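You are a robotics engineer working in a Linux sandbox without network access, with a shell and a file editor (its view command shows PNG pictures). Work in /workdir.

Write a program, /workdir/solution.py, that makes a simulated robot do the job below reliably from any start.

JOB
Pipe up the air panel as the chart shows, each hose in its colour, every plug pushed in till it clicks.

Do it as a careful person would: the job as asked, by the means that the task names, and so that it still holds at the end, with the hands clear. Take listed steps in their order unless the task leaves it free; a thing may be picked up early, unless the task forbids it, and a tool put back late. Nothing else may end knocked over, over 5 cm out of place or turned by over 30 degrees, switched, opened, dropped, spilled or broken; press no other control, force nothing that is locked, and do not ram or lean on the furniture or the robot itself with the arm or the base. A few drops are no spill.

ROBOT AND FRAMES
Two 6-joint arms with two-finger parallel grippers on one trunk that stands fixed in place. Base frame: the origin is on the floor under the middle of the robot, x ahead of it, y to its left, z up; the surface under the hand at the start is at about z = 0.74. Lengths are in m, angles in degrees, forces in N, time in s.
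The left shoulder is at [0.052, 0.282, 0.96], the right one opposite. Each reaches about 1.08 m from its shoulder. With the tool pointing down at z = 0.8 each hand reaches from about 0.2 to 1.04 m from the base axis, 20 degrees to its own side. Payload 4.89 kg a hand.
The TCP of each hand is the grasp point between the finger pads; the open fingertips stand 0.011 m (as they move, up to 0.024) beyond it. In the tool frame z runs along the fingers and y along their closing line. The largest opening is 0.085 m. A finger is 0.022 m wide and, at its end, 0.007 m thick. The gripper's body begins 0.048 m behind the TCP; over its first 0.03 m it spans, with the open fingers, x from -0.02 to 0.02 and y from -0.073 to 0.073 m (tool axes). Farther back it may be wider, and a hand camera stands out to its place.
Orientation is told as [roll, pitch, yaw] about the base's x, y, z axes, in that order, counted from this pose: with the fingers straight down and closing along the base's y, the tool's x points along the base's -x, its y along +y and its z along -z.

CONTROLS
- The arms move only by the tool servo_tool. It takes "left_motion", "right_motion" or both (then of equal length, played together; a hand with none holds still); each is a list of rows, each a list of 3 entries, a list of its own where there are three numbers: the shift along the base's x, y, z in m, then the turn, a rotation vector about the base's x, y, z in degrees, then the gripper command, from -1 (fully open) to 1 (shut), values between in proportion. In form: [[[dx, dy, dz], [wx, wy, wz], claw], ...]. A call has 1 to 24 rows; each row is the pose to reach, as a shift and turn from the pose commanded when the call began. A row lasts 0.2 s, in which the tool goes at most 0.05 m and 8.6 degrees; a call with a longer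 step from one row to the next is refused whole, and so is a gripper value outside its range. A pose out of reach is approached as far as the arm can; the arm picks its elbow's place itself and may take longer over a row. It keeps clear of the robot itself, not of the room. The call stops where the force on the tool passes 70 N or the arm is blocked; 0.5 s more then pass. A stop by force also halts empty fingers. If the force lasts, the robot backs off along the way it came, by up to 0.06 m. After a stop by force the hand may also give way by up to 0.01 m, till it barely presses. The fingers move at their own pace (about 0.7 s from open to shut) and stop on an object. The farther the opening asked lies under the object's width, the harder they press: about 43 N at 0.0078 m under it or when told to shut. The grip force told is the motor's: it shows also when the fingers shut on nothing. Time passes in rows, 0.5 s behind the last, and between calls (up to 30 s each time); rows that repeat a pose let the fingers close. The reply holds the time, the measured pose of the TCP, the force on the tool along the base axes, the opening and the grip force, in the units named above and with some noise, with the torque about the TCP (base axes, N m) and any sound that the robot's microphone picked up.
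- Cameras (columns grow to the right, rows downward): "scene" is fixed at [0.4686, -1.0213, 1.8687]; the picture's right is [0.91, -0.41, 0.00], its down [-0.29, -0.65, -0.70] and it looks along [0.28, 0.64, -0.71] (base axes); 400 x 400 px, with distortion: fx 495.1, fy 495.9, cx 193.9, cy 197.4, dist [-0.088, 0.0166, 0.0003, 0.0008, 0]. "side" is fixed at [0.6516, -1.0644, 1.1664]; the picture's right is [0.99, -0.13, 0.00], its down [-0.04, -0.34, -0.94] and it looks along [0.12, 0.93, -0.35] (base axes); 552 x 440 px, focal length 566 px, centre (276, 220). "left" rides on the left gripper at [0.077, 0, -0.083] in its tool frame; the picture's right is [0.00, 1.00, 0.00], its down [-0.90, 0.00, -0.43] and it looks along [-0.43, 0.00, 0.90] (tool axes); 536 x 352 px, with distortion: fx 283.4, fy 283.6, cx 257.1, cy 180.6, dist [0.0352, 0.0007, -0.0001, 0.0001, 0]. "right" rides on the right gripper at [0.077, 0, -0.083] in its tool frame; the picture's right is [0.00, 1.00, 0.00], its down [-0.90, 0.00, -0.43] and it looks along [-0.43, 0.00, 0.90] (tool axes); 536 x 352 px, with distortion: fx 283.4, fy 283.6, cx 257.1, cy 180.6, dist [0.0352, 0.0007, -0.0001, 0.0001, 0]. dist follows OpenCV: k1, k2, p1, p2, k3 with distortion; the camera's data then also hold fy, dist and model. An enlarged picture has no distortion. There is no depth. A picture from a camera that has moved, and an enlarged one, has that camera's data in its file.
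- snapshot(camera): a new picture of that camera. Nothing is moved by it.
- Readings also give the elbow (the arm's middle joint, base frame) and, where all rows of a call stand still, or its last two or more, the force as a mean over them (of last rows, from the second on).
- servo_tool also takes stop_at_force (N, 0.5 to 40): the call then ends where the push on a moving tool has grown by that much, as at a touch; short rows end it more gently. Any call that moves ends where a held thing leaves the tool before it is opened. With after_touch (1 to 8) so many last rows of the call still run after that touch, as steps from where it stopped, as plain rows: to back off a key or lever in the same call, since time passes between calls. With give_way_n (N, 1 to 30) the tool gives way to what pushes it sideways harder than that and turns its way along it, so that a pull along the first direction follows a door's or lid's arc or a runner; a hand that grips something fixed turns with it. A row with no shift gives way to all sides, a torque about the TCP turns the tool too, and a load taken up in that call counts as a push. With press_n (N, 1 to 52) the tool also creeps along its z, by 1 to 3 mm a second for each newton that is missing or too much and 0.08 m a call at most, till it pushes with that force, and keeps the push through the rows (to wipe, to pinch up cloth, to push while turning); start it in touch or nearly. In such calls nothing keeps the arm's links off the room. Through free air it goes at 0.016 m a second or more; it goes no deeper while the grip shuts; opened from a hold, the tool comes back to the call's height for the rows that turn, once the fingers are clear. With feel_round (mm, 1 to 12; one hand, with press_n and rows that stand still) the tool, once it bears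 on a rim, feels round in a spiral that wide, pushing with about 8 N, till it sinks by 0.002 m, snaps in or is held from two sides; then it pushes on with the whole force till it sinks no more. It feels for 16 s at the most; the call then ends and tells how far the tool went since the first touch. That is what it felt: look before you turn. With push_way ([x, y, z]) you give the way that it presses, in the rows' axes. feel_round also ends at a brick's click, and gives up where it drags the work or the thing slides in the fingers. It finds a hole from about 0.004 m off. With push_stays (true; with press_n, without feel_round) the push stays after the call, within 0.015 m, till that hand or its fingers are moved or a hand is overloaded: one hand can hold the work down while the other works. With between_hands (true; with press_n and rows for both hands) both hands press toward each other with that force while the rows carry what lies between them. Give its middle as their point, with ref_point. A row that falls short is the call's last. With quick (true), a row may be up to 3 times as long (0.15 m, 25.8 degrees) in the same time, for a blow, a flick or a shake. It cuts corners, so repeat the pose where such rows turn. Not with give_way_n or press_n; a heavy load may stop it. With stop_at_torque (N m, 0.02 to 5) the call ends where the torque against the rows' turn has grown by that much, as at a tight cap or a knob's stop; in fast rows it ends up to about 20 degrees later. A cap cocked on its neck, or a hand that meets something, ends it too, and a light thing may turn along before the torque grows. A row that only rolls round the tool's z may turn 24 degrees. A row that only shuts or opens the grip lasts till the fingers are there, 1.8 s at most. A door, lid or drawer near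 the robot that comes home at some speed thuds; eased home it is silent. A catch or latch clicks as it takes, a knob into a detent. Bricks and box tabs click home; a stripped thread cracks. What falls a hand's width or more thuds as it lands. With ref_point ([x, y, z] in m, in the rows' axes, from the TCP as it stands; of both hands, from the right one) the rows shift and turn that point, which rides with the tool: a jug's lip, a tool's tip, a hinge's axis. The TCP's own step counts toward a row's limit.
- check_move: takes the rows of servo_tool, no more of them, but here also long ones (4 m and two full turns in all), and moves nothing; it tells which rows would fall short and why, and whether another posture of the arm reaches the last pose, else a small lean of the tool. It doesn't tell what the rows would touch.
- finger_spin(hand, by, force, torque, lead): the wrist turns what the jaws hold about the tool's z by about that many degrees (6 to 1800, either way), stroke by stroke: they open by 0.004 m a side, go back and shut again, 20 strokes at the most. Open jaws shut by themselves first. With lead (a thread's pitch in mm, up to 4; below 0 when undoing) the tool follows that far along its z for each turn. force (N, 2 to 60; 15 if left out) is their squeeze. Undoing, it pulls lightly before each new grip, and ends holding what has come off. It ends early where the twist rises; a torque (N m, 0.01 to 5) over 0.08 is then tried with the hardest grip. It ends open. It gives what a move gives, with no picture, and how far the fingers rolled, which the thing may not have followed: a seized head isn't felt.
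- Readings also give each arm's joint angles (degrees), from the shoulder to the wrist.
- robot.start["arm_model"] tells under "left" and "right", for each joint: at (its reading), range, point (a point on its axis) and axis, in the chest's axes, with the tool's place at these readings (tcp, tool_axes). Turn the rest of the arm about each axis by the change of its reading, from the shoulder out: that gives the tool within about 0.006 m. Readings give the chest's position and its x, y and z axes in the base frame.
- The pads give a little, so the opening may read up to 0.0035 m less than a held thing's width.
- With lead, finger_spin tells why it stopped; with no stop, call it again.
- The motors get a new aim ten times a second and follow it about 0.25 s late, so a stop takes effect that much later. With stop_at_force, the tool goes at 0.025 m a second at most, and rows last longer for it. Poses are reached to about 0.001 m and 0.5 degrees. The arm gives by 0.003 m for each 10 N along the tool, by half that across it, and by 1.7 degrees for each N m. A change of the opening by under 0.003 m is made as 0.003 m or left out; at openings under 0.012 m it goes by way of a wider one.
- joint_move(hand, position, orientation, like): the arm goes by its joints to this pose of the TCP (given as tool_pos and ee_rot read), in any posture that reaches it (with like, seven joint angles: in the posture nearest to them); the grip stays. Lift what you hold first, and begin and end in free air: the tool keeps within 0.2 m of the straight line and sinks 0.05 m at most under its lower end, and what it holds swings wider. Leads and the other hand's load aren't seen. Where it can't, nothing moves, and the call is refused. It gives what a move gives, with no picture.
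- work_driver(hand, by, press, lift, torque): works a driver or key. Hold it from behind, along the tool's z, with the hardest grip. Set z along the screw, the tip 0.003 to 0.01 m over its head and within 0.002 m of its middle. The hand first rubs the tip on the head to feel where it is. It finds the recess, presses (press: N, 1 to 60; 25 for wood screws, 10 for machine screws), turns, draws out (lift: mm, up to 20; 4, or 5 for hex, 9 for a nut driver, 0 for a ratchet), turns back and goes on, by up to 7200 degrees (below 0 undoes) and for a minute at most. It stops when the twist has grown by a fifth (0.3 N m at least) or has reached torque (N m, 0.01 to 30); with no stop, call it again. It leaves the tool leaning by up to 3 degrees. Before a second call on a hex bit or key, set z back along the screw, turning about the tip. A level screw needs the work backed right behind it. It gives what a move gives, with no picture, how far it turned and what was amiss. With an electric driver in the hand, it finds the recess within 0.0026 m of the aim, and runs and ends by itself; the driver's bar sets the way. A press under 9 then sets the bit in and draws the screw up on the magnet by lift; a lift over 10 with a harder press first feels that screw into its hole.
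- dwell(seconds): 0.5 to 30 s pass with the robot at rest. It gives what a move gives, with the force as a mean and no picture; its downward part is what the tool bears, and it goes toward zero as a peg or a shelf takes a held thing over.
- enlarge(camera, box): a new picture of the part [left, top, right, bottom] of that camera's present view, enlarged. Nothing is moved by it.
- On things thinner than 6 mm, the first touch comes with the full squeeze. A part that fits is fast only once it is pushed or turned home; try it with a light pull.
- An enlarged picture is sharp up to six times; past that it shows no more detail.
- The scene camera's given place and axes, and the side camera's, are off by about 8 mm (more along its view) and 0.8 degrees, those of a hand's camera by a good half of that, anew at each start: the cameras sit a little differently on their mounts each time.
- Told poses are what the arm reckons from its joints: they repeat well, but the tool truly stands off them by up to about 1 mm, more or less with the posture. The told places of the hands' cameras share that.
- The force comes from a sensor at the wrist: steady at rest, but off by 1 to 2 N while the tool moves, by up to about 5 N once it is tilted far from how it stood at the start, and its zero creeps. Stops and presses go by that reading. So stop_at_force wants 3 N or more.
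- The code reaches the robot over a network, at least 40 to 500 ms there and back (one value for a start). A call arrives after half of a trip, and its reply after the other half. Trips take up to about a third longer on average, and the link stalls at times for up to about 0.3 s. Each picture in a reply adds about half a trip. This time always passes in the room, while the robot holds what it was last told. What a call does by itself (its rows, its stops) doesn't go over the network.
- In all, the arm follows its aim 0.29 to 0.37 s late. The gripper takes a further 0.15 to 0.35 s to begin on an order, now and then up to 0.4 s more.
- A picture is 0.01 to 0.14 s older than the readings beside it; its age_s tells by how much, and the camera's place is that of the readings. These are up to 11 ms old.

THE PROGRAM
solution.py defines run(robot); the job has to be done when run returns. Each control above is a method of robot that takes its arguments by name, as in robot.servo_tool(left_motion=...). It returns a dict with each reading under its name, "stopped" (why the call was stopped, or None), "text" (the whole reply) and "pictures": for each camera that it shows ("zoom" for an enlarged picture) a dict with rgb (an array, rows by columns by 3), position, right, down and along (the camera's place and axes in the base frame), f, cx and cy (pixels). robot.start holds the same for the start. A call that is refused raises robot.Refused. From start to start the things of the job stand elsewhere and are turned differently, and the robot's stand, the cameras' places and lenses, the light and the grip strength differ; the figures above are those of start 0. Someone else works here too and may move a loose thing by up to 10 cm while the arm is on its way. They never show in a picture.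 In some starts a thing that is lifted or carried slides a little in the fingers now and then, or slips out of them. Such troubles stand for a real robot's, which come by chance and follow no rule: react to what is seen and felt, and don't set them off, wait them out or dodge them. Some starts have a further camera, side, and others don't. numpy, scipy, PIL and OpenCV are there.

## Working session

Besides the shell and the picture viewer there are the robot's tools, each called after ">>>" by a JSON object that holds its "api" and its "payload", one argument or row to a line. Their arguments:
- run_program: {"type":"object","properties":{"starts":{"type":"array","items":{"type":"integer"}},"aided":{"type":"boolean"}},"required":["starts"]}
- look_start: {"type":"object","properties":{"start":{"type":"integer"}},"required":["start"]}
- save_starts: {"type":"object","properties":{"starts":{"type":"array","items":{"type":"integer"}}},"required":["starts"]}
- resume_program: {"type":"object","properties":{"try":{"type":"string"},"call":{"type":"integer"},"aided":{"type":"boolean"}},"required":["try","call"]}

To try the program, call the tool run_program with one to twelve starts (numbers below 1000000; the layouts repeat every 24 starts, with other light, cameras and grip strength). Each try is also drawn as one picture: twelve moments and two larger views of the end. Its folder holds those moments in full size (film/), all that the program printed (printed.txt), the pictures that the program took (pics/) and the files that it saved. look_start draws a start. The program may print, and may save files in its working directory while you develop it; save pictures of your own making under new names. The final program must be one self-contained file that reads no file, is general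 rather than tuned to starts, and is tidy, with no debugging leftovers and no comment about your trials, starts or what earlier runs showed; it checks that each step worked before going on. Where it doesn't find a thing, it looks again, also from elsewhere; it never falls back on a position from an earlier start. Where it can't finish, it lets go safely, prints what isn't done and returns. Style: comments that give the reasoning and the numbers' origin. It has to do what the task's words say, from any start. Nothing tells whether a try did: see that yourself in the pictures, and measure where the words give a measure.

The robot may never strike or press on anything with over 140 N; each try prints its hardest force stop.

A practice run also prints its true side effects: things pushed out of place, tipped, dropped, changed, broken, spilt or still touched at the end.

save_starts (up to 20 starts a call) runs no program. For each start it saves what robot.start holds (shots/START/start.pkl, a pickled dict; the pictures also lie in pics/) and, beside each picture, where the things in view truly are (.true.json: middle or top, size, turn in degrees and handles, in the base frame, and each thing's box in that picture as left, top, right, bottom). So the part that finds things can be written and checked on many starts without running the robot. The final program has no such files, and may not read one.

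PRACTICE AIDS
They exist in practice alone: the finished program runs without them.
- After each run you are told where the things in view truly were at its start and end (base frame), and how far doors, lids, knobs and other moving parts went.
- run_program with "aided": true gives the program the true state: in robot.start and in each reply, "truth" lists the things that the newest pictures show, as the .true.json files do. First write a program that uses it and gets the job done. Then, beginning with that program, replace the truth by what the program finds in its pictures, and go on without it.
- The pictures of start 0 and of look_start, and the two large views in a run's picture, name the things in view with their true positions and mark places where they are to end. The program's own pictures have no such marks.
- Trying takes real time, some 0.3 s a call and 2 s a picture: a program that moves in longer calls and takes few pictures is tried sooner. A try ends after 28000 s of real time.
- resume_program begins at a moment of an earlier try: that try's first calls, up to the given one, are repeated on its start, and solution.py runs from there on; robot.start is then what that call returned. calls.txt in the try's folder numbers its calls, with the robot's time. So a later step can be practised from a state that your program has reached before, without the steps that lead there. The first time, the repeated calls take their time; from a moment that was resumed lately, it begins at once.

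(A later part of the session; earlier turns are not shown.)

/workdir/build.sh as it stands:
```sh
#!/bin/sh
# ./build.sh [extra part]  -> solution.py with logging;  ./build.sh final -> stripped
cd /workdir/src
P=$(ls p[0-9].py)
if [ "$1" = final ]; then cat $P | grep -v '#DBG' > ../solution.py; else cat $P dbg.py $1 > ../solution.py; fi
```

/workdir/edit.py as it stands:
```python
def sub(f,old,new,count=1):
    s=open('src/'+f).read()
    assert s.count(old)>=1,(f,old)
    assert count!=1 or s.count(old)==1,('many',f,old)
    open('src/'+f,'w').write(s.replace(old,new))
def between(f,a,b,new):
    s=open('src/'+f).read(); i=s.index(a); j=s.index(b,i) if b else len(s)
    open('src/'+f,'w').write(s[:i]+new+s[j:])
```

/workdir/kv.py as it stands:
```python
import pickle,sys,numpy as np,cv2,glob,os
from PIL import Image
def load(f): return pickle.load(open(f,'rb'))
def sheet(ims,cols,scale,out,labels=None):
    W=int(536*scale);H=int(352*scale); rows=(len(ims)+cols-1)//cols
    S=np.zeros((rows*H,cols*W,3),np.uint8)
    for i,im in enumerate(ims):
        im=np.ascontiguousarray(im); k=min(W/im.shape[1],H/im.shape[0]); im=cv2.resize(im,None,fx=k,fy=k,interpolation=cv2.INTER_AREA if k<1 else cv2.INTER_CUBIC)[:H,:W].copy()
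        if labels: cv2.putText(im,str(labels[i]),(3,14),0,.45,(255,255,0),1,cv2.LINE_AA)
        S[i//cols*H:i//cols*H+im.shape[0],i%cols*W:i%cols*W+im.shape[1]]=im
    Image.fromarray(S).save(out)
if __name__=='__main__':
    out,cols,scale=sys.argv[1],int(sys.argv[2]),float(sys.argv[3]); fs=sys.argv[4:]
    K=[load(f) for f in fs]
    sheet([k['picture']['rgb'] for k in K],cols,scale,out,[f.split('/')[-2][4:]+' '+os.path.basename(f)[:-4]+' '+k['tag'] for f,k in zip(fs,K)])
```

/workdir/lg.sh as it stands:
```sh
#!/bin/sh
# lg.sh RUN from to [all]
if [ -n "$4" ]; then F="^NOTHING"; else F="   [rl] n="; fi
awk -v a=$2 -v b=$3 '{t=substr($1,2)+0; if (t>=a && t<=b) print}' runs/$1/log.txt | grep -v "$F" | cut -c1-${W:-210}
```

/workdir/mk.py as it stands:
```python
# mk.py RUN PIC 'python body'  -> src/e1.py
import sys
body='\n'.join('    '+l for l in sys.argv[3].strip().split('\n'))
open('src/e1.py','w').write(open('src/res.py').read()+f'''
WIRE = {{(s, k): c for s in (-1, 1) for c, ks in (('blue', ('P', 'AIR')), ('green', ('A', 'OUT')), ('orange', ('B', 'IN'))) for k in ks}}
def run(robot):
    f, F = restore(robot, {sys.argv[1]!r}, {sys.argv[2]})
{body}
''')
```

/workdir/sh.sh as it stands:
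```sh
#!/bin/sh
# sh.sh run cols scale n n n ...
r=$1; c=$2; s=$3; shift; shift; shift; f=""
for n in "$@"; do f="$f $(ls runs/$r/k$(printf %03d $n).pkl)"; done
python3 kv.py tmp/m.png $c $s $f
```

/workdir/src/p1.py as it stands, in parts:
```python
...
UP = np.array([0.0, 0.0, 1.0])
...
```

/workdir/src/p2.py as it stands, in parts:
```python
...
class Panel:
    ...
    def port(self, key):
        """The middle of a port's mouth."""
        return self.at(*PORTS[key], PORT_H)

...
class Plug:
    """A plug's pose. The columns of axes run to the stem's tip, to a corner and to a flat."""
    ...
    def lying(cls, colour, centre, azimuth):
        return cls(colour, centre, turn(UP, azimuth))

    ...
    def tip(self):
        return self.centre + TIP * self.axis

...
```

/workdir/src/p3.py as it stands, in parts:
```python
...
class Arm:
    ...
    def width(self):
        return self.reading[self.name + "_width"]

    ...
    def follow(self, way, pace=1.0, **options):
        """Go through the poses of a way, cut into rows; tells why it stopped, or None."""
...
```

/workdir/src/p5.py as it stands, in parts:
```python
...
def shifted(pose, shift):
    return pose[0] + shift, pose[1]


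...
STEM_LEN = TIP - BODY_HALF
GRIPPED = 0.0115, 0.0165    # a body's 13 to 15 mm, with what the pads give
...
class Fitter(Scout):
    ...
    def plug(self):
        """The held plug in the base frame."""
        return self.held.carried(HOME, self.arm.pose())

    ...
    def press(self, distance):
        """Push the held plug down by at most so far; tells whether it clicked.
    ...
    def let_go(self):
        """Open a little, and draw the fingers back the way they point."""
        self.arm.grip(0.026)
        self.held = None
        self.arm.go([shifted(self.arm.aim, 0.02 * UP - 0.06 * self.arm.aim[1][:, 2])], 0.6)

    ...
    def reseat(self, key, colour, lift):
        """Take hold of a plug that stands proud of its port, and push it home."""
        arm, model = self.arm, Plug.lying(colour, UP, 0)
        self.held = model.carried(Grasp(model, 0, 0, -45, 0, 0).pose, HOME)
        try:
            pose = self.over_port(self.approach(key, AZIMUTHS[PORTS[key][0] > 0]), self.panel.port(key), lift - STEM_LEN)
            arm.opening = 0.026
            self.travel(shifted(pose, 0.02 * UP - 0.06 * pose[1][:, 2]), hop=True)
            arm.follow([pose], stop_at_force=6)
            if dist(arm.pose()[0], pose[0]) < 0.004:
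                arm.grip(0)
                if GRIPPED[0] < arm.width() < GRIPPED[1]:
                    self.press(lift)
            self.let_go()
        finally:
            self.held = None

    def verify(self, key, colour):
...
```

```bash
cd /workdir && W=220 ./lg.sh 022_start0 764 783 all; grep -h "snap" runs/019_*/log.txt | grep "n=" | sed 's/.*w=[0-9.]* //' | cut -c1-60 | sort | uniq -c | sort -rn | head
```

```text
[764.8]    r n=6  p=[0.6019, -0.0969, 0.9036] q=[33, 32, 115, 184, 131, 41] F=[0.7, -1.3, 0.9] w=0.0605  
[764.8]    pic k006 seat (-1, 'AIR')
[764.8] lift (-1, 'AIR') 22 1.9
[764.8] approach (-1, 'AIR') [ 0.0025  0.0126 -0.0045  0.0176  0.0198]
[771.1]    r n=3  p=[0.6039, -0.1218, 0.8832] q=[22, 28, 124, 195, 106, 16] F=[0.8, -0.4, 1.5] w=0.0265  
[775.1]    r n=2 {'stop_at_force': 6} p=[0.6464, -0.1221, 0.8207] q=[21, 40, 118, 201, 105, 15] F=[0.7, -0.4, 1.7] w=0.0265  
[776.8]    r n=1  p=[0.6463, -0.1222, 0.8207] q=[21, 40, 118, 201, 105, 15] F=[0.7, -0.5, 1.9] w=0.0151  
[778.0]    r n=1 {'stop_at_force': 22} p=[0.6459, -0.1224, 0.8185] q=[21, 40, 118, 202, 105, 15] F=[-0.7, -1.5, 13.1] w=0.0151  
[778.0] push 22 -0.012214349665483244  0.0151 43.3
[779.1]    r n=1 {'stop_at_force': 34} p=[0.6457, -0.1228, 0.818] q=[21, 41, 118, 203, 105, 15] F=[-2.9, -4.2, 24.3] w=0.0149  
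[779.1] push 34 -0.012511920842595177  0.0149 42.5
[781.0]    r n=1  p=[0.6457, -0.1229, 0.818] q=[21, 41, 118, 203, 105, 15] F=[0.7, -1.0, 2.2] w=0.0265  
[782.5]    r n=3  p=[0.6039, -0.1219, 0.8685] q=[22, 31, 124, 198, 106, 16] F=[1.3, -0.8, 1.3] w=0.0265  
[782.5]    pic k007 seat (-1, 'AIR')
[782.5] lift (-1, 'AIR') None -0.2
    139 snap 
      1 snap stopped in row 1 (left hand): the force on the tool cha
```

```bash
cd /workdir && cat > e.py <<'E'
from edit import *
sub('p5.py','''        """Take hold of a plug that stands proud of its port, and push it home."""
''','''        """Take hold of a plug that stands proud of its port, and push it home. It is first drawn
        half out, clear of the catch, so that the click can be heard; tells whether it was."""
''')
sub('p5.py','''                if GRIPPED[0] < arm.width() < GRIPPED[1]:
                    self.press(lift)
            self.let_go()
''','''                if GRIPPED[0] < arm.width() < GRIPPED[1]:
                    arm.follow([shifted(arm.aim, max(0.008 - lift, 0) * UP)], stop_at_force=25)
                    clicked = self.press(self.plug().tip()[2] - self.panel.port(key)[2] + STEM_LEN)
            self.let_go()
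            return clicked
''')
sub('p5.py','''        arm, model = self.arm, Plug.lying(colour, UP, 0)
''','''        arm, model, clicked = self.arm, Plug.lying(colour, UP, 0), False
''')
E
python3 e.py; python3 mk.py 011_start0 56 "
f.room.filled.update(WIRE)
note('clicked', f.reseat((-1,'AIR'),'blue',0.002))
f.lift_at((-1,'AIR'),'blue')
note('clicked', f.reseat((-1,'A'),'green',0.000))
f.lift_at((-1,'A'),'green')
note('clicked', f.reseat((-1,'OUT'),'green',0.000))
f.lift_at((-1,'OUT'),'green')
f.park()" && ./build.sh e1.py
```

```text
(no output)
```

>>> {"api": "resume_program", "payload": {
  "try": "011_start0",
  "call": 381,
  "aided": true
}}

```text
start 0: the program ran to its end; ended at 814 s after 31 calls; force stops 0; side effects: none; picture: runs/023_start0/film.png
truly, at the start (base frame, m): blue air hose middle [0.857, 0.149, 0.743]; blue plug middle [0.852, -0.018, 0.746], turned -173.0 degrees; blue plug middle [0.862, 0.317, 0.746], turned -173.0 degrees; green air hose middle [0.886, 0.074, 0.743]; green plug middle [0.864, -0.092, 0.746], turned 180.0 degrees; green plug middle [0.908, 0.241, 0.746], turned 179.0 degrees; orange air hose middle [0.961, 0.16, 0.743]; orange plug middle [0.925, -0.005, 0.746], turned 178.0 degrees; orange plug middle [0.996, 0.324, 0.746], turned 177.0 degrees; blue air hose middle [0.904, -0.317, 0.744]; blue plug middle [0.902, -0.149, 0.746], turned -155.0 degrees; blue plug middle [0.907, -0.485, 0.746], turned 176.0 degrees; green air hose middle [0.95, -0.377, 0.743]; green plug middle [0.954, -0.209, 0.746], turned 179.0 degrees; green plug middle [0.947, -0.545, 0.746], turned 179.0 degrees; orange air hose middle [0.905, -0.29, 0.743]
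truly, at the end (base frame, m): blue air hose middle [0.7, -0.032, 0.822]; blue plug middle [0.665, 0.007, 0.8], turned 54.0 degrees; blue plug middle [0.665, -0.077, 0.8], turned 91.0 degrees; green air hose middle [0.73, 0.004, 0.884]; green plug middle [0.77, -0.015, 0.8], turned 29.0 degrees; green plug middle [0.665, 0.05, 0.8], turned 1.0 degrees; orange air hose middle [0.739, 0.098, 0.884]; orange plug middle [0.77, 0.12, 0.8], turned 29.0 degrees; orange plug middle [0.665, 0.093, 0.8], turned -1.0 degrees; blue air hose middle [0.694, -0.241, 0.797]; blue plug middle [0.747, -0.363, 0.755], turned 93.0 degrees; blue plug middle [0.665, -0.123, 0.8], turned 174.0 degrees; green air hose middle [0.721, -0.191, 0.879]; green plug middle [0.77, -0.185, 0.8], turned 135.0 degrees; green plug middle [0.665, -0.25, 0.8], turned -151.0 degrees; orange air hose middle [0.736, -0.235, 0.836]
```

```bash
cd /workdir && W=200 ./lg.sh 023_start0 0 9999 all | grep -v "pic k"
```

```text
[0.0] approach (-1, 'AIR') [ 0.0027  0.0127 -0.0039  0.0174  0.0103]
[747.5]    r n=14  p=[0.6035, -0.122, 0.8828] q=[22, 28, 124, 195, 106, 17] F=[0.6, -0.2, 1.8] w=0.0265  
[751.4]    r n=2 {'stop_at_force': 6} p=[0.6459, -0.1222, 0.8205] q=[21, 40, 118, 200, 105, 15] F=[0.7, -0.3, 1.9] w=0.0265  
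[753.1]    r n=1  p=[0.6459, -0.1223, 0.8205] q=[21, 40, 118, 200, 105, 15] F=[0.7, -0.6, 1.9] w=0.0151  
[754.4]    r n=1 {'stop_at_force': 25} p=[0.6459, -0.1224, 0.828] q=[21, 39, 118, 200, 105, 15] F=[-0.1, -0.9, 2.7] w=0.0149 pop 
[755.9]    r n=1 {'stop_at_force': 22} p=[0.6458, -0.1225, 0.8182] q=[21, 41, 118, 202, 105, 15] F=[-0.8, -2.0, 16.0] w=0.0149 snap 
[755.9] push 22 -0.012447281058212308 snap 0.0149 43.1
[758.2]    r n=1  p=[0.6457, -0.1226, 0.8183] q=[21, 41, 118, 202, 105, 15] F=[0.7, -0.5, 2.1] w=0.0265  
[759.7]    r n=3  p=[0.6035, -0.122, 0.8741] q=[22, 30, 124, 196, 106, 16] F=[0.6, -0.6, 1.4] w=0.0265  
[759.7] clicked True
[759.7] lift (-1, 'AIR') None -0.1
[759.7] approach (-1, 'A') [ 0.0004  0.0102 -0.005   0.0004 -0.0081]
[765.2]    r n=3  p=[0.6037, -0.2489, 0.8811] q=[6, 24, 134, 204, 94, 4] F=[0.9, -0.3, 1.5] w=0.0265  
[769.2]    r n=2 {'stop_at_force': 6} p=[0.6461, -0.2494, 0.8184] q=[5, 37, 128, 210, 94, 4] F=[0.7, -0.5, 2.1] w=0.0265  
[770.9]    r n=1  p=[0.6462, -0.2496, 0.8185] q=[5, 37, 128, 210, 94, 4] F=[0.8, -0.9, 2.2] w=0.0132  
[772.1]    r n=1 {'stop_at_force': 25} p=[0.6462, -0.2497, 0.8263] q=[5, 36, 128, 209, 94, 4] F=[-0.8, -0.5, -0.5] w=0.0132  
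[773.5]    r n=1 {'stop_at_force': 22} p=[0.6459, -0.2494, 0.8181] q=[5, 38, 128, 211, 94, 4] F=[-1.5, -3.3, 10.7] w=0.0132  
[773.5] push 22 -0.012647525070783545  0.0132 42.7
[774.6]    r n=1 {'stop_at_force': 34} p=[0.6456, -0.2494, 0.8179] q=[5, 38, 128, 212, 94, 4] F=[-3.3, -4.4, 23.7] w=0.0132  
[774.6] push 34 -0.012645897990231698  0.0132 42.5
[776.5]    r n=1  p=[0.6456, -0.2495, 0.8179] q=[5, 38, 128, 212, 94, 4] F=[0.9, -1.0, 1.9] w=0.0257  
[778.0]    r n=3  p=[0.6033, -0.2491, 0.8694] q=[6, 26, 135, 206, 94, 4] F=[0.9, -0.7, 1.3] w=0.0259  
[778.0] clicked False
[778.0] lift (-1, 'A') None -0.7
[778.0] approach (-1, 'OUT') [ 0.019   0.0202  0.0202  0.0035 -0.0229  0.0189]
[787.0]    r n=18  p=[0.7695, -0.2451, 0.8806] q=[-11, 40, 84, 113, 46, -105] F=[0.9, 0.7, 0.7] w=0.0259  
[790.9]    r n=2 {'stop_at_force': 6} p=[0.7686, -0.2039, 0.8197] q=[-7, 45, 86, 124, 46, -100] F=[-1.8, -3.2, 2.8] w=0.0259  
[792.7]    r n=1  p=[0.7698, -0.204, 0.8189] q=[-7, 45, 85, 123, 46, -100] F=[-1.5, -2.9, 2.8] w=0.0143  
[793.9]    r n=1 {'stop_at_force': 25} p=[0.7696, -0.2037, 0.823] q=[-7, 45, 85, 123, 46, -100] F=[1.1, -5.0, -6.8] w=0.0143  
[795.2]    r n=1 {'stop_at_force': 22} p=[0.7698, -0.2042, 0.8231] q=[-7, 45, 85, 122, 45, -101] F=[-4.1, -3.6, 16.0] w=0.0143  
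[795.2] push 22 -0.007680883206571627  0.0143 42.7
[796.3]    r n=1 {'stop_at_force': 34} p=[0.7701, -0.2041, 0.8186] q=[-7, 46, 85, 123, 45, -101] F=[-5.0, -2.6, 18.0] w=0.0143  
[796.3] push 34 -0.012147651755272944  0.0143 43.1
[798.2]    r n=1  p=[0.7699, -0.2044, 0.8188] q=[-7, 46, 85, 123, 45, -101] F=[0.2, -0.5, 1.6] w=0.0259  
[799.8]    r n=3  p=[0.7697, -0.2454, 0.8732] q=[-11, 40, 84, 114, 46, -105] F=[0.8, 0.6, 1.0] w=0.0259  
[799.8] clicked False
[799.8] lift (-1, 'OUT') None inf
[804.5]    r n=17  p=[0.597, -0.1851, 0.9542] q=[16, 19, 131, 202, 103, 10] F=[0.8, -1.1, 1.9] w=0.0599  
[804.5] lift (-1, 'OUT') 0 inf
[806.3]    r n=3  p=[0.5577, -0.2711, 0.9804] q=[-11, 4, 145, 197, 64, -21] F=[1.4, -0.3, 1.9] w=0.0599  
[806.3] lift (-1, 'OUT') -22 0.6
[813.7]    r n=9  p=[0.4494, -0.5502, 1.0997] q=[-38, -14, 109, 95, 90, -38] F=[0.0, -0.4, 0.6] w=0.0599  
```

```bash
cd /workdir && W=200 ./lg.sh 011_start0 210 221 all; ./sh.sh 023_start0 3 0.8 1 2 3 4 5
```

```text
[210.1]    r n=1  p=[0.6447, -0.2489, 0.8415] q=[5, 32, 128, 204, 92, 4] F=[0.7, 0.0, 1.6] w=0.0132  
[210.1]    pic k032 port (-1, 'A')
[210.1] measure 0 0.65 [ 2.1398 -1.0367  0.5182] [16.0158 -4.6013 -0.1345]
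[210.1] ring [-0.1613 -0.392  -0.5357] 0.85
[212.4]    r n=2  p=[0.643, -0.2503, 0.8402] q=[5, 35, 129, 212, 93, 4] F=[0.6, -0.4, 1.6] w=0.0132  
[212.4]    pic k033 port (-1, 'A')
[212.4] measure 0 0.7 [-0.0787 -0.2935 -1.123 ] [ 0.362  -2.2906  0.6152]
[212.4] ring [-0.497  -0.3089 -0.1173] 0.73
[214.7]    r n=1  p=[0.6419, -0.2501, 0.8401] q=[5, 37, 130, 216, 94, 4] F=[1.0, -0.3, 1.5] w=0.0132  
[216.1]    r n=1 {'stop_at_force': 7} p=[0.642, -0.2502, 0.8274] q=[5, 39, 130, 219, 94, 4] F=[0.2, -0.7, 6.5] w=0.0132  
[216.1] probe 0.003529271264952727 [ 0.0999  0.2972 -3.5293] [ 0.2 -0.7  6.5]
[218.2]    r n=1 {'stop_at_force': 24} p=[0.6422, -0.2499, 0.8182] q=[5, 42, 129, 223, 94, 4] F=[2.0, -0.4, 2.6] w=0.0132 snap stopped in row 1 (right hand): the force on the tool changed by as much a
[218.2] push 24 0.01208570250511154
[219.7]    r n=1  p=[0.642, -0.2501, 0.817] q=[5, 42, 129, 223, 94, 4] F=[0.9, -0.6, 2.2] w=0.0257  
[220.9]    r n=2  p=[0.6115, -0.2499, 0.8617] q=[6, 33, 135, 220, 94, 4] F=[1.0, -0.7, 1.6] w=0.0257  
[220.9]    pic k034 seated
```

View /workdir/tmp/m.png

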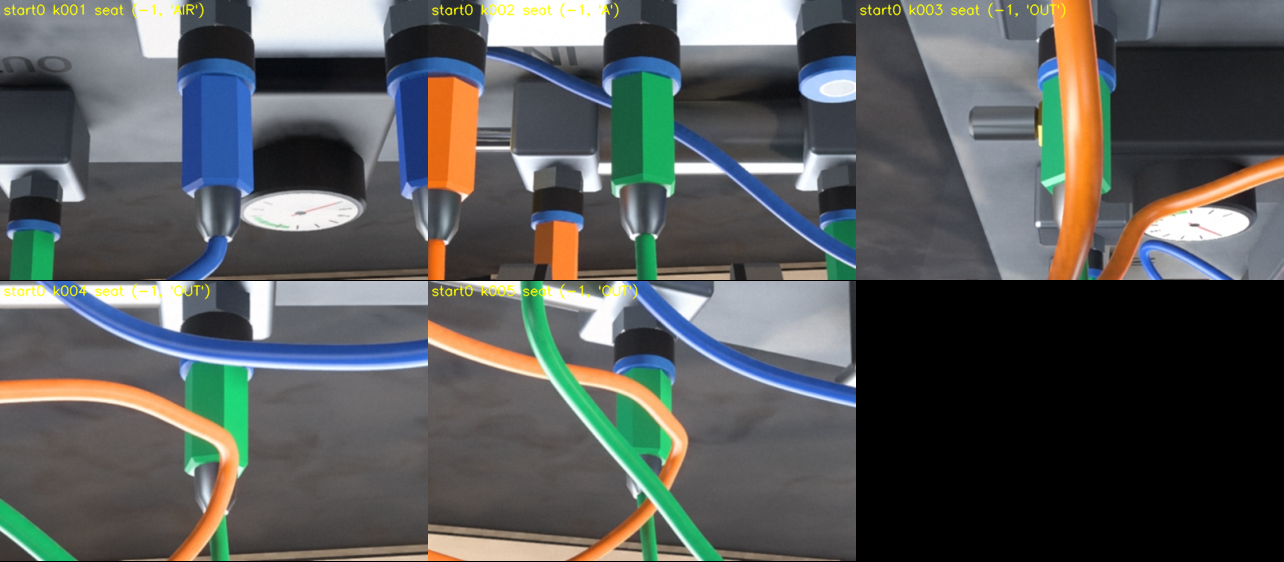

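```bash
cd /workdir && cat > e.py <<'E'
from edit import *
sub('p5.py','''        """Take hold of a plug that stands proud of its port, and push it home. It is first drawn
        half out, clear of the catch, so that the click can be heard; tells whether it was."""
''','''        """Take hold of a plug that stands proud of its port, and push it home. The catch clicks
        only if it had let go altogether, so it is the next look that tells."""
''')
sub('p5.py','''                    arm.follow([shifted(arm.aim, max(0.008 - lift, 0) * UP)], stop_at_force=25)
                    clicked = self.press(self.plug().tip()[2] - self.panel.port(key)[2] + STEM_LEN)
            self.let_go()
            return clicked
''','''                    self.press(lift)
            self.let_go()
''')
sub('p5.py','''        arm, model, clicked = self.arm, Plug.lying(colour, UP, 0), False
''','''        arm, model = self.arm, Plug.lying(colour, UP, 0)
''')
E
python3 e.py; ./build.sh; python3 -c "import solution"
```

```text
(no output)
```

>>> {"api": "run_program", "payload": {
  "starts": [25,44,45,32,31,33,28,38,42,29,30,46],
  "aided": true
}}

```text
start 25: the program ran to its end; ended at 840 s after 373 calls; force stops 0; side effects: none; picture: runs/024_start25/film.png
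truly, at the start (base frame, m): blue air hose middle [0.899, 0.158, 0.743]; blue plug middle [0.908, -0.009, 0.746], turned -169.0 degrees; blue plug middle [0.891, 0.326, 0.746], turned -168.0 degrees; green air hose middle [0.956, 0.168, 0.743]; green plug middle [0.958, 0.0, 0.746], turned -172.0 degrees; green plug middle [0.955, 0.336, 0.746], turned -173.0 degrees; orange air hose middle [0.978, 0.114, 0.743]; orange plug middle [0.982, -0.054, 0.746], turned -169.0 degrees; orange plug middle [0.975, 0.281, 0.746], turned -170.0 degrees; blue air hose middle [0.921, -0.319, 0.744]; blue plug middle [0.879, -0.156, 0.747], turned -79.0 degrees; blue plug middle [0.948, -0.484, 0.746], turned -173.0 degrees; green air hose middle [0.969, -0.25, 0.743]; green plug middle [0.941, -0.085, 0.746], turned -170.0 degrees; green plug middle [0.995, -0.416, 0.746], turned -170.0 degrees; orange air hose middle [0.885, -0.334, 0.743]
truly, at the end (base frame, m): blue air hose middle [0.733, 0.046, 0.853]; blue plug middle [0.715, -0.027, 0.8], turned 120.0 degrees; blue plug middle [0.715, 0.057, 0.8], turned 2.0 degrees; green air hose middle [0.777, 0.05, 0.883]; green plug middle [0.82, 0.035, 0.8], turned 45.0 degrees; green plug middle [0.715, 0.1, 0.8], turned 0.0 degrees; orange air hose middle [0.787, 0.154, 0.886]; orange plug middle [0.82, 0.17, 0.8], turned 0.0 degrees; orange plug middle [0.715, 0.143, 0.8], turned 2.0 degrees; blue air hose middle [0.732, -0.148, 0.857]; blue plug middle [0.715, -0.073, 0.8], turned 42.0 degrees; blue plug middle [0.715, -0.157, 0.8], turned -180.0 degrees; green air hose middle [0.784, -0.147, 0.868]; green plug middle [0.82, -0.135, 0.8], turned 153.0 degrees; green plug middle [0.715, -0.2, 0.8], turned 179.0 degrees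; orange air hose middle [0.784, -0.224, 0.885]
All plugs clicked and were seen to be home.

start 44: the program ran to its end; ended at 794 s after 375 calls; force stops 0; side effects: none; picture: runs/024_start44/film.png
truly, at the start (base frame, m): blue air hose middle [0.911, 0.197, 0.743]; blue plug middle [0.906, 0.029, 0.746], turned -174.0 degrees; blue plug middle [0.917, 0.365, 0.746], turned -173.0 degrees; green air hose middle [0.952, 0.198, 0.743]; green plug middle [0.948, 0.03, 0.746], turned -174.0 degrees; green plug middle [0.955, 0.366, 0.746], turned -175.0 degrees; orange air hose middle [1.015, 0.097, 0.743]; orange plug middle [0.958, -0.061, 0.746], turned 170.0 degrees; orange plug middle [1.073, 0.255, 0.746], turned 169.0 degrees; blue air hose middle [0.883, -0.374, 0.744]; blue plug middle [0.931, -0.213, 0.747], turned -108.0 degrees; blue plug middle [0.836, -0.535, 0.746], turned 168.0 degrees; green air hose middle [1.004, -0.291, 0.743]; green plug middle [0.979, -0.125, 0.746], turned -160.0 degrees; green plug middle [1.029, -0.457, 0.746], turned -161.0 degrees; orange air hose middle [0.918, -0.23, 0.743]
truly, at the end (base frame, m): blue air hose middle [0.735, 0.045, 0.853]; blue plug middle [0.715, -0.027, 0.8], turned 120.0 degrees; blue plug middle [0.715, 0.057, 0.8], turned -2.0 degrees; green air hose middle [0.777, 0.049, 0.882]; green plug middle [0.82, 0.035, 0.8], turned 30.0 degrees; green plug middle [0.715, 0.1, 0.8], turned 0.0 degrees; orange air hose middle [0.788, 0.139, 0.881]; orange plug middle [0.82, 0.17, 0.8], turned 32.0 degrees; orange plug middle [0.715, 0.143, 0.8], turned 1.0 degrees; blue air hose middle [0.734, -0.148, 0.85]; blue plug middle [0.715, -0.073, 0.8], turned 27.0 degrees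; blue plug middle [0.715, -0.157, 0.8], turned -180.0 degrees; green air hose middle [0.776, -0.145, 0.881]; green plug middle [0.715, -0.2, 0.8], turned 30.0 degrees; green plug middle [0.82, -0.135, 0.8], turned -41.0 degrees; orange air hose middle [0.784, -0.217, 0.882]
All plugs clicked and were seen to be home.

start 45: the program ran to its end; ended at 788 s after 409 calls; force stops 0; side effects: none; picture: runs/024_start45/film.png
truly, at the start (base frame, m): blue air hose middle [0.911, 0.129, 0.744]; blue plug middle [0.962, -0.03, 0.746], turned -135.0 degrees; blue plug middle [0.89, 0.295, 0.746], turned 174.0 degrees; green air hose middle [0.918, 0.064, 0.743]; green plug middle [0.903, -0.103, 0.746], turned 179.0 degrees; green plug middle [0.933, 0.231, 0.746], turned -178.0 degrees; orange air hose middle [1.029, 0.083, 0.743]; orange plug middle [0.999, -0.083, 0.746], turned 179.0 degrees; orange plug middle [1.059, 0.248, 0.746], turned 179.0 degrees; blue air hose middle [0.935, -0.324, 0.744]; blue plug middle [0.908, -0.159, 0.746], turned -162.0 degrees; blue plug middle [0.962, -0.49, 0.747], turned -80.0 degrees; green air hose middle [0.929, -0.471, 0.743]; green plug middle [0.976, -0.31, 0.746], turned -173.0 degrees; green plug middle [0.882, -0.633, 0.746], turned -179.0 degrees; orange air hose middle [0.883, -0.443, 0.743]
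truly, at the end (base frame, m): blue air hose middle [0.734, -0.054, 0.852]; blue plug middle [0.715, -0.127, 0.8], turned 124.0 degrees; blue plug middle [0.715, -0.043, 0.8], turned -1.0 degrees; green air hose middle [0.777, -0.053, 0.882]; green plug middle [0.82, -0.065, 0.8], turned 58.0 degrees; green plug middle [0.715, 0.0, 0.8], turned 1.0 degrees; orange air hose middle [0.79, 0.052, 0.884]; orange plug middle [0.82, 0.07, 0.8], turned 59.0 degrees; orange plug middle [0.715, 0.043, 0.8], turned 30.0 degrees; blue air hose middle [0.733, -0.25, 0.859]; blue plug middle [0.715, -0.173, 0.8], turned -13.0 degrees; blue plug middle [0.715, -0.257, 0.8], turned -149.0 degrees; green air hose middle [0.785, -0.246, 0.872]; green plug middle [0.82, -0.235, 0.8], turned 150.0 degrees; green plug middle [0.715, -0.3, 0.8], turned -177.0 degrees; orange air hose middle [0.783, -0.32, 0.885]
orange hose B-IN: the right arm was stopped: stopped in row 14 (right hand): the held thing left the tool; the commanded pose is now the measured one
green hose A-OUT: the left arm was stopped: stopped in row 1 (left hand): the held thing left the tool; the commanded pose is now the measured one
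All plugs clicked and were seen to be home.

start 32: the program ran to its end; ended at 787 s after 390 calls; force stops 0; side effects: none; picture: runs/024_start32/film.png
truly, at the start (base frame, m): blue air hose middle [0.901, 0.093, 0.743]; blue plug middle [0.899, -0.074, 0.746], turned -173.0 degrees; blue plug middle [0.903, 0.261, 0.746], turned -172.0 degrees; green air hose middle [0.932, 0.159, 0.743]; green plug middle [0.955, -0.007, 0.746], turned -165.0 degrees; green plug middle [0.91, 0.326, 0.746], turned -166.0 degrees; orange air hose middle [0.991, 0.099, 0.743]; orange plug middle [0.989, -0.069, 0.746], turned -171.0 degrees; orange plug middle [0.994, 0.267, 0.746], turned -172.0 degrees; blue air hose middle [0.948, -0.336, 0.743]; blue plug middle [0.948, -0.168, 0.746], turned 45.0 degrees; blue plug middle [0.948, -0.504, 0.746], turned -169.0 degrees; green air hose middle [1.032, -0.305, 0.743]; green plug middle [1.007, -0.139, 0.746], turned -160.0 degrees; green plug middle [1.057, -0.471, 0.746], turned -161.0 degrees; orange air hose middle [0.933, -0.282, 0.743]
truly, at the end (base frame, m): blue air hose middle [0.737, -0.005, 0.852]; blue plug middle [0.715, 0.007, 0.8], turned -178.0 degrees; blue plug middle [0.715, -0.077, 0.8], turned -60.0 degrees; green air hose middle [0.776, -0.005, 0.881]; green plug middle [0.82, -0.015, 0.8], turned 45.0 degrees; green plug middle [0.715, 0.05, 0.8], turned 1.0 degrees; orange air hose middle [0.788, 0.094, 0.883]; orange plug middle [0.82, 0.12, 0.8], turned 30.0 degrees; orange plug middle [0.715, 0.093, 0.8], turned 0.0 degrees; blue air hose middle [0.73, -0.2, 0.858]; blue plug middle [0.715, -0.123, 0.8], turned 18.0 degrees; blue plug middle [0.715, -0.207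, 0.8], turned -179.0 degrees; green air hose middle [0.788, -0.202, 0.873]; green plug middle [0.715, -0.25, 0.8], turned -30.0 degrees; green plug middle [0.82, -0.185, 0.8], turned 13.0 degrees; orange air hose middle [0.785, -0.27, 0.884]
All plugs clicked and were seen to be home.

start 31: the program ran to its end; ended at 872 s after 383 calls; force stops 0; side effects: none; picture: runs/024_start31/film.png
truly, at the start (base frame, m): blue air hose middle [0.975, 0.181, 0.743]; blue plug middle [0.952, 0.018, 0.746], turned -168.0 degrees; blue plug middle [1.042, 0.334, 0.746], turned 156.0 degrees; green air hose middle [0.969, 0.264, 0.744]; green plug middle [1.007, 0.101, 0.746], turned -150.0 degrees; green plug middle [0.933, 0.427, 0.746], turned -167.0 degrees; orange air hose middle [1.048, 0.197, 0.743]; orange plug middle [1.013, 0.033, 0.746], turned 165.0 degrees; orange plug middle [1.083, 0.361, 0.746], turned 165.0 degrees; blue air hose middle [0.92, -0.302, 0.743]; blue plug middle [0.927, -0.134, 0.746], turned -174.0 degrees; blue plug middle [0.912, -0.47, 0.746], turned -174.0 degrees; green air hose middle [1.033, -0.187, 0.743]; green plug middle [1.002, -0.022, 0.746], turned -157.0 degrees; green plug middle [1.064, -0.352, 0.746], turned -159.0 degrees; orange air hose middle [0.906, -0.218, 0.743]
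truly, at the end (base frame, m): blue air hose middle [0.735, 0.095, 0.856]; blue plug middle [0.715, 0.107, 0.8], turned -179.0 degrees; blue plug middle [0.715, 0.023, 0.8], turned -59.0 degrees; green air hose middle [0.779, 0.089, 0.864]; green plug middle [0.82, 0.085, 0.8], turned 30.0 degrees; green plug middle [0.715, 0.15, 0.8], turned 0.0 degrees; orange air hose middle [0.783, 0.175, 0.873]; orange plug middle [0.715, 0.193, 0.8], turned 155.0 degrees; orange plug middle [0.82, 0.22, 0.8], turned -151.0 degrees; blue air hose middle [0.731, -0.101, 0.848]; blue plug middle [0.715, -0.023, 0.8], turned 11.0 degrees; blue plug middle [0.715, -0.107, 0.8], turned -179.0 degrees; green air hose middle [0.777, -0.095, 0.881]; green plug middle [0.715, -0.15, 0.8], turned 7.0 degrees; green plug middle [0.82, -0.085, 0.8], turned -30.0 degrees; orange air hose middle [0.781, -0.162, 0.881]
All plugs clicked and were seen to be home.

start 33: the program ran to its end; ended at 943 s after 428 calls; force stops 0; side effects: none; picture: runs/024_start33/film.png
truly, at the start (base frame, m): blue air hose middle [1.008, 0.012, 0.743]; blue plug middle [1.0, -0.156, 0.746], turned 172.0 degrees; blue plug middle [1.014, 0.18, 0.746], turned 174.0 degrees; green air hose middle [0.918, 0.04, 0.743]; green plug middle [0.915, -0.124, 0.746], turned 171.0 degrees; green plug middle [0.874, 0.201, 0.746], turned -153.0 degrees; orange air hose middle [1.033, 0.084, 0.744]; orange plug middle [1.038, -0.084, 0.746], turned 6.0 degrees; orange plug middle [1.05, 0.251, 0.746], turned 174.0 degrees; blue air hose middle [1.054, -0.329, 0.743]; blue plug middle [1.06, -0.161, 0.746], turned -173.0 degrees; blue plug middle [1.047, -0.497, 0.746], turned -173.0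 degrees; green air hose middle [0.967, -0.403, 0.743]; green plug middle [0.967, -0.235, 0.746], turned -168.0 degrees; green plug middle [0.967, -0.571, 0.746], turned -170.0 degrees; orange air hose middle [0.891, -0.358, 0.743]
truly, at the end (base frame, m): blue air hose middle [0.745, -0.061, 0.86]; blue plug middle [0.715, -0.127, 0.8], turned 150.0 degrees; blue plug middle [0.715, -0.043, 0.8], turned 1.0 degrees; green air hose middle [0.782, -0.041, 0.885]; green plug middle [0.82, -0.065, 0.8], turned 30.0 degrees; green plug middle [0.715, 0.0, 0.8], turned 15.0 degrees; orange air hose middle [0.789, 0.038, 0.88]; orange plug middle [0.82, 0.07, 0.8], turned 60.0 degrees; orange plug middle [0.715, 0.043, 0.8], turned 0.0 degrees; blue air hose middle [0.726, -0.251, 0.848]; blue plug middle [0.715, -0.173, 0.8], turned 34.0 degrees; blue plug middle [0.715, -0.257, 0.8], turned 152.0 degrees; green air hose middle [0.771, -0.241, 0.88]; green plug middle [0.82, -0.235, 0.8], turned 153.0 degrees; green plug middle [0.715, -0.3, 0.8], turned -150.0 degrees; orange air hose middle [0.787, -0.327, 0.884]
green hose A-OUT: the fingers shut to 0 mm, which is no plug
All plugs clicked and were seen to be home.

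start 28: the program ran to its end; ended at 733 s after 368 calls; force stops 0; side effects: none; picture: runs/024_start28/film.png
truly, at the start (base frame, m): blue air hose middle [0.901, 0.007, 0.743]; blue plug middle [0.885, -0.16, 0.746], turned 178.0 degrees; blue plug middle [0.92, 0.174, 0.746], turned 176.0 degrees; green air hose middle [0.886, 0.063, 0.743]; green plug middle [0.867, -0.103, 0.746], turned 171.0 degrees; green plug middle [0.894, 0.231, 0.746], turned -179.0 degrees; orange air hose middle [1.001, 0.065, 0.743]; orange plug middle [0.959, -0.098, 0.746], turned 175.0 degrees; orange plug middle [1.043, 0.228, 0.746], turned 175.0 degrees; blue air hose middle [0.983, -0.341, 0.743]; blue plug middle [0.978, -0.174, 0.746], turned -166.0 degrees; blue plug middle [0.984, -0.508, 0.746], turned -161.0 degrees; green air hose middle [1.0, -0.386, 0.744]; green plug middle [0.952, -0.225, 0.747], turned -70.0 degrees; green plug middle [1.013, -0.552, 0.746], turned 177.0 degrees; orange air hose middle [0.945, -0.339, 0.743]
truly, at the end (base frame, m): blue air hose middle [0.684, -0.054, 0.852]; blue plug middle [0.665, -0.127, 0.8], turned 124.0 degrees; blue plug middle [0.665, -0.043, 0.8], turned 1.0 degrees; green air hose middle [0.726, -0.054, 0.881]; green plug middle [0.77, -0.065, 0.8], turned 45.0 degrees; green plug middle [0.665, 0.0, 0.8], turned 0.0 degrees; orange air hose middle [0.739, 0.04, 0.881]; orange plug middle [0.77, 0.07, 0.8], turned 31.0 degrees; orange plug middle [0.665, 0.043, 0.8], turned 1.0 degrees; blue air hose middle [0.682, -0.249, 0.857]; blue plug middle [0.665, -0.173, 0.8], turned 31.0 degrees; blue plug middle [0.665, -0.257, 0.8], turned -179.0 degrees; green air hose middle [0.734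, -0.249, 0.869]; green plug middle [0.77, -0.235, 0.8], turned 150.0 degrees; green plug middle [0.665, -0.3, 0.8], turned -179.0 degrees; orange air hose middle [0.734, -0.317, 0.882]
All plugs clicked and were seen to be home.

start 38: the program ran to its end; ended at 832 s after 374 calls; force stops 0; side effects: none; picture: runs/024_start38/film.png
truly, at the start (base frame, m): blue air hose middle [0.952, 0.173, 0.744]; blue plug middle [0.997, 0.013, 0.746], turned -171.0 degrees; blue plug middle [0.912, 0.335, 0.746], turned -153.0 degrees; green air hose middle [0.932, 0.164, 0.743]; green plug middle [0.887, 0.002, 0.747], turned 74.0 degrees; green plug middle [0.97, 0.327, 0.746], turned 168.0 degrees; orange air hose middle [1.011, 0.266, 0.743]; orange plug middle [0.993, 0.099, 0.746], turned -176.0 degrees; orange plug middle [1.029, 0.433, 0.746], turned -177.0 degrees; blue air hose middle [0.952, -0.276, 0.743]; blue plug middle [0.946, -0.108, 0.746], turned -169.0 degrees; blue plug middle [0.958, -0.444, 0.746], turned -169.0 degrees; green air hose middle [1.023, -0.216, 0.743]; green plug middle [1.013, -0.049, 0.746], turned -165.0 degrees; green plug middle [1.034, -0.384, 0.746], turned -166.0 degrees; orange air hose middle [0.917, -0.112, 0.744]
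truly, at the end (base frame, m): blue air hose middle [0.732, 0.097, 0.851]; blue plug middle [0.715, 0.023, 0.8], turned 135.0 degrees; blue plug middle [0.715, 0.107, 0.8], turned 0.0 degrees; green air hose middle [0.775, 0.095, 0.879]; green plug middle [0.715, 0.15, 0.8], turned -176.0 degrees; green plug middle [0.82, 0.085, 0.8], turned -135.0 degrees; orange air hose middle [0.79, 0.201, 0.884]; orange plug middle [0.82, 0.22, 0.8], turned 32.0 degrees; orange plug middle [0.715, 0.193, 0.8], turned 21.0 degrees; blue air hose middle [0.74, -0.092, 0.853]; blue plug middle [0.715, -0.023, 0.8], turned 38.0 degrees; blue plug middle [0.715, -0.107, 0.8], turned -151.0 degrees; green air hose middle [0.783, -0.108, 0.884]; green plug middle [0.82, -0.085, 0.8], turned 150.0 degrees; green plug middle [0.715, -0.15, 0.8], turned 168.0 degrees; orange air hose middle [0.776, -0.157, 0.878]
All plugs clicked and were seen to be home.

start 42: the program ran to its end; ended at 834 s after 398 calls; force stops 0; side effects: none; picture: runs/024_start42/film.png
truly, at the start (base frame, m): blue air hose middle [0.887, 0.05, 0.743]; blue plug middle [0.906, -0.117, 0.746], turned -161.0 degrees; blue plug middle [0.863, 0.216, 0.746], turned -154.0 degrees; green air hose middle [0.978, -0.031, 0.743]; green plug middle [1.028, -0.191, 0.746], turned -155.0 degrees; green plug middle [0.927, 0.129, 0.746], turned -156.0 degrees; orange air hose middle [0.997, 0.083, 0.743]; orange plug middle [1.025, -0.083, 0.746], turned -161.0 degrees; orange plug middle [0.969, 0.248, 0.746], turned -161.0 degrees; blue air hose middle [0.889, -0.447, 0.743]; blue plug middle [0.947, -0.292, 0.746], turned -179.0 degrees; blue plug middle [0.822, -0.6, 0.746],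 turned 170.0 degrees; green air hose middle [0.908, -0.388, 0.745]; green plug middle [0.951, -0.225, 0.746], turned 166.0 degrees; green plug middle [0.874, -0.552, 0.746], turned -12.0 degrees; orange air hose middle [0.991, -0.313, 0.743]
truly, at the end (base frame, m): blue air hose middle [0.728, -0.049, 0.851]; blue plug middle [0.715, -0.127, 0.8], turned 151.0 degrees; blue plug middle [0.715, -0.043, 0.8], turned 28.0 degrees; green air hose middle [0.775, -0.055, 0.881]; green plug middle [0.82, -0.065, 0.8], turned 45.0 degrees; green plug middle [0.715, 0.0, 0.8], turned 2.0 degrees; orange air hose middle [0.788, 0.04, 0.882]; orange plug middle [0.82, 0.07, 0.8], turned 31.0 degrees; orange plug middle [0.715, 0.043, 0.8], turned 1.0 degrees; blue air hose middle [0.731, -0.249, 0.859]; blue plug middle [0.715, -0.173, 0.8], turned 28.0 degrees; blue plug middle [0.715, -0.257, 0.8], turned -179.0 degrees; green air hose middle [0.78, -0.238, 0.867]; green plug middle [0.82, -0.235, 0.8], turned 90.0 degrees; green plug middle [0.715, -0.3, 0.8], turned -119.0 degrees; orange air hose middle [0.785, -0.315, 0.881]
All plugs clicked and were seen to be home.

start 29: the program ran to its end; ended at 636 s after 345 calls; force stops 0; side effects: none; picture: runs/024_start29/film.png
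truly, at the start (base frame, m): blue air hose middle [0.892, 0.187, 0.743]; blue plug middle [0.895, 0.019, 0.746], turned -171.0 degrees; blue plug middle [0.889, 0.355, 0.746], turned -170.0 degrees; green air hose middle [0.926, 0.294, 0.743]; green plug middle [0.943, 0.127, 0.746], turned -167.0 degrees; green plug middle [0.909, 0.461, 0.746], turned -168.0 degrees; orange air hose middle [0.979, 0.242, 0.743]; orange plug middle [0.966, 0.074, 0.746], turned -175.0 degrees; orange plug middle [0.991, 0.409, 0.746], turned -175.0 degrees; blue air hose middle [1.001, -0.167, 0.745]; blue plug middle [0.982, -0.001, 0.746], turned -174.0 degrees; blue plug middle [1.039, -0.33, 0.746], turned 12.0 degrees; green air hose middle [1.006, -0.256, 0.745]; green plug middle [0.953, -0.1, 0.747], turned -60.0 degrees; green plug middle [1.031, -0.421, 0.746], turned -168.0 degrees; orange air hose middle [0.901, -0.295, 0.743]
truly, at the end (base frame, m): blue air hose middle [0.734, 0.095, 0.853]; blue plug middle [0.715, 0.023, 0.8], turned 121.0 degrees; blue plug middle [0.715, 0.107, 0.8], turned -1.0 degrees; green air hose middle [0.773, 0.093, 0.88]; green plug middle [0.82, 0.085, 0.8], turned 44.0 degrees; green plug middle [0.715, 0.15, 0.8], turned -1.0 degrees; orange air hose middle [0.788, 0.201, 0.886]; orange plug middle [0.82, 0.22, 0.8], turned 30.0 degrees; orange plug middle [0.715, 0.193, 0.8], turned 1.0 degrees; blue air hose middle [0.74, -0.088, 0.862]; blue plug middle [0.715, -0.107, 0.8], turned -56.0 degrees; blue plug middle [0.715, -0.023, 0.8], turned -80.0 degrees; green air hose middle [0.783, -0.107, 0.882]; green plug middle [0.82, -0.085, 0.8], turned -30.0 degrees; green plug middle [0.715, -0.15, 0.8], turned 1.0 degrees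; orange air hose middle [0.785, -0.171, 0.884]
All plugs clicked and were seen to be home.

start 30: the program ran to its end; ended at 901 s after 440 calls; force stops 0; side effects: none; picture: runs/024_start30/film.png
truly, at the start (base frame, m): blue air hose middle [0.902, 0.108, 0.743]; blue plug middle [0.912, -0.06, 0.746], turned -168.0 degrees; blue plug middle [0.892, 0.276, 0.746], turned -168.0 degrees; green air hose middle [0.937, 0.098, 0.743]; green plug middle [0.944, -0.07, 0.746], turned -170.0 degrees; green plug middle [0.929, 0.266, 0.746], turned -171.0 degrees; orange air hose middle [0.958, 0.213, 0.743]; orange plug middle [0.983, 0.047, 0.746], turned -162.0 degrees; orange plug middle [0.933, 0.379, 0.746], turned -162.0 degrees; blue air hose middle [0.934, -0.393, 0.743]; blue plug middle [0.93, -0.226, 0.746], turned -170.0 degrees; blue plug middle [0.938, -0.561, 0.746], turned -169.0 degrees; green air hose middle [1.03, -0.301, 0.743]; green plug middle [1.007, -0.134, 0.746], turned -175.0 degrees; green plug middle [1.054, -0.467, 0.746], turned -176.0 degrees; orange air hose middle [0.892, -0.312, 0.743]
truly, at the end (base frame, m): blue air hose middle [0.734, -0.005, 0.85]; blue plug middle [0.715, -0.077, 0.8], turned 120.0 degrees; blue plug middle [0.715, 0.007, 0.8], turned 0.0 degrees; green air hose middle [0.775, 0.003, 0.856]; green plug middle [0.82, -0.015, 0.8], turned 89.0 degrees; green plug middle [0.715, 0.05, 0.8], turned 90.0 degrees; orange air hose middle [0.794, 0.093, 0.879]; orange plug middle [0.82, 0.12, 0.8], turned 89.0 degrees; orange plug middle [0.715, 0.093, 0.8], turned 30.0 degrees; blue air hose middle [0.734, -0.2, 0.851]; blue plug middle [0.715, -0.123, 0.8], turned 10.0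 degrees; blue plug middle [0.715, -0.207, 0.8], turned -180.0 degrees; green air hose middle [0.782, -0.206, 0.885]; green plug middle [0.715, -0.25, 0.8], turned 11.0 degrees; green plug middle [0.82, -0.185, 0.8], turned -60.0 degrees; orange air hose middle [0.785, -0.269, 0.882]
orange hose B-IN: the right arm was stopped: stopped in row 8 (right hand): the held thing left the tool; the commanded pose is now the measured one
green hose A-OUT: the plug can't be reached
green hose A-OUT: the plug has slid so that it can't be pushed home
All plugs clicked and were seen to be home.

start 46: the program ran to its end; ended at 855 s after 383 calls; force stops 0; side effects: none; picture: runs/024_start46/film.png
truly, at the start (base frame, m): blue air hose middle [0.905, 0.213, 0.743]; blue plug middle [0.911, 0.045, 0.746], turned -174.0 degrees; blue plug middle [0.899, 0.381, 0.746], turned -172.0 degrees; green air hose middle [0.932, 0.149, 0.743]; green plug middle [0.911, -0.018, 0.746], turned 175.0 degrees; green plug middle [0.954, 0.316, 0.746], turned 176.0 degrees; orange air hose middle [1.021, 0.195, 0.743]; orange plug middle [1.025, 0.027, 0.746], turned -169.0 degrees; orange plug middle [1.016, 0.363, 0.746], turned -169.0 degrees; blue air hose middle [0.894, -0.341, 0.743]; blue plug middle [0.926, -0.177, 0.746], turned 178.0 degrees; blue plug middle [0.862, -0.506, 0.746], turned 178.0 degrees; green air hose middle [1.0, -0.178, 0.743]; green plug middle [0.989, -0.01, 0.746], turned -162.0 degrees; green plug middle [1.011, -0.345, 0.746], turned -160.0 degrees; orange air hose middle [1.023, -0.25, 0.743]
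truly, at the end (base frame, m): blue air hose middle [0.751, 0.032, 0.858]; blue plug middle [0.715, -0.027, 0.8], turned 148.0 degrees; blue plug middle [0.715, 0.057, 0.8], turned -18.0 degrees; green air hose middle [0.779, 0.05, 0.883]; green plug middle [0.82, 0.035, 0.8], turned 30.0 degrees; green plug middle [0.715, 0.1, 0.8], turned -2.0 degrees; orange air hose middle [0.789, 0.14, 0.88]; orange plug middle [0.82, 0.17, 0.8], turned 58.0 degrees; orange plug middle [0.715, 0.143, 0.8], turned 0.0 degrees; blue air hose middle [0.733, -0.149, 0.856]; blue plug middle [0.715, -0.073, 0.8], turned 33.0 degrees; blue plug middle [0.715, -0.157, 0.8], turned -180.0 degrees; green air hose middle [0.783, -0.147, 0.866]; green plug middle [0.82, -0.135, 0.8], turned 152.0 degrees; green plug middle [0.715, -0.2, 0.8], turned 168.0 degrees; orange air hose middle [0.787, -0.233, 0.886]
All plugs clicked and were seen to be home.
```

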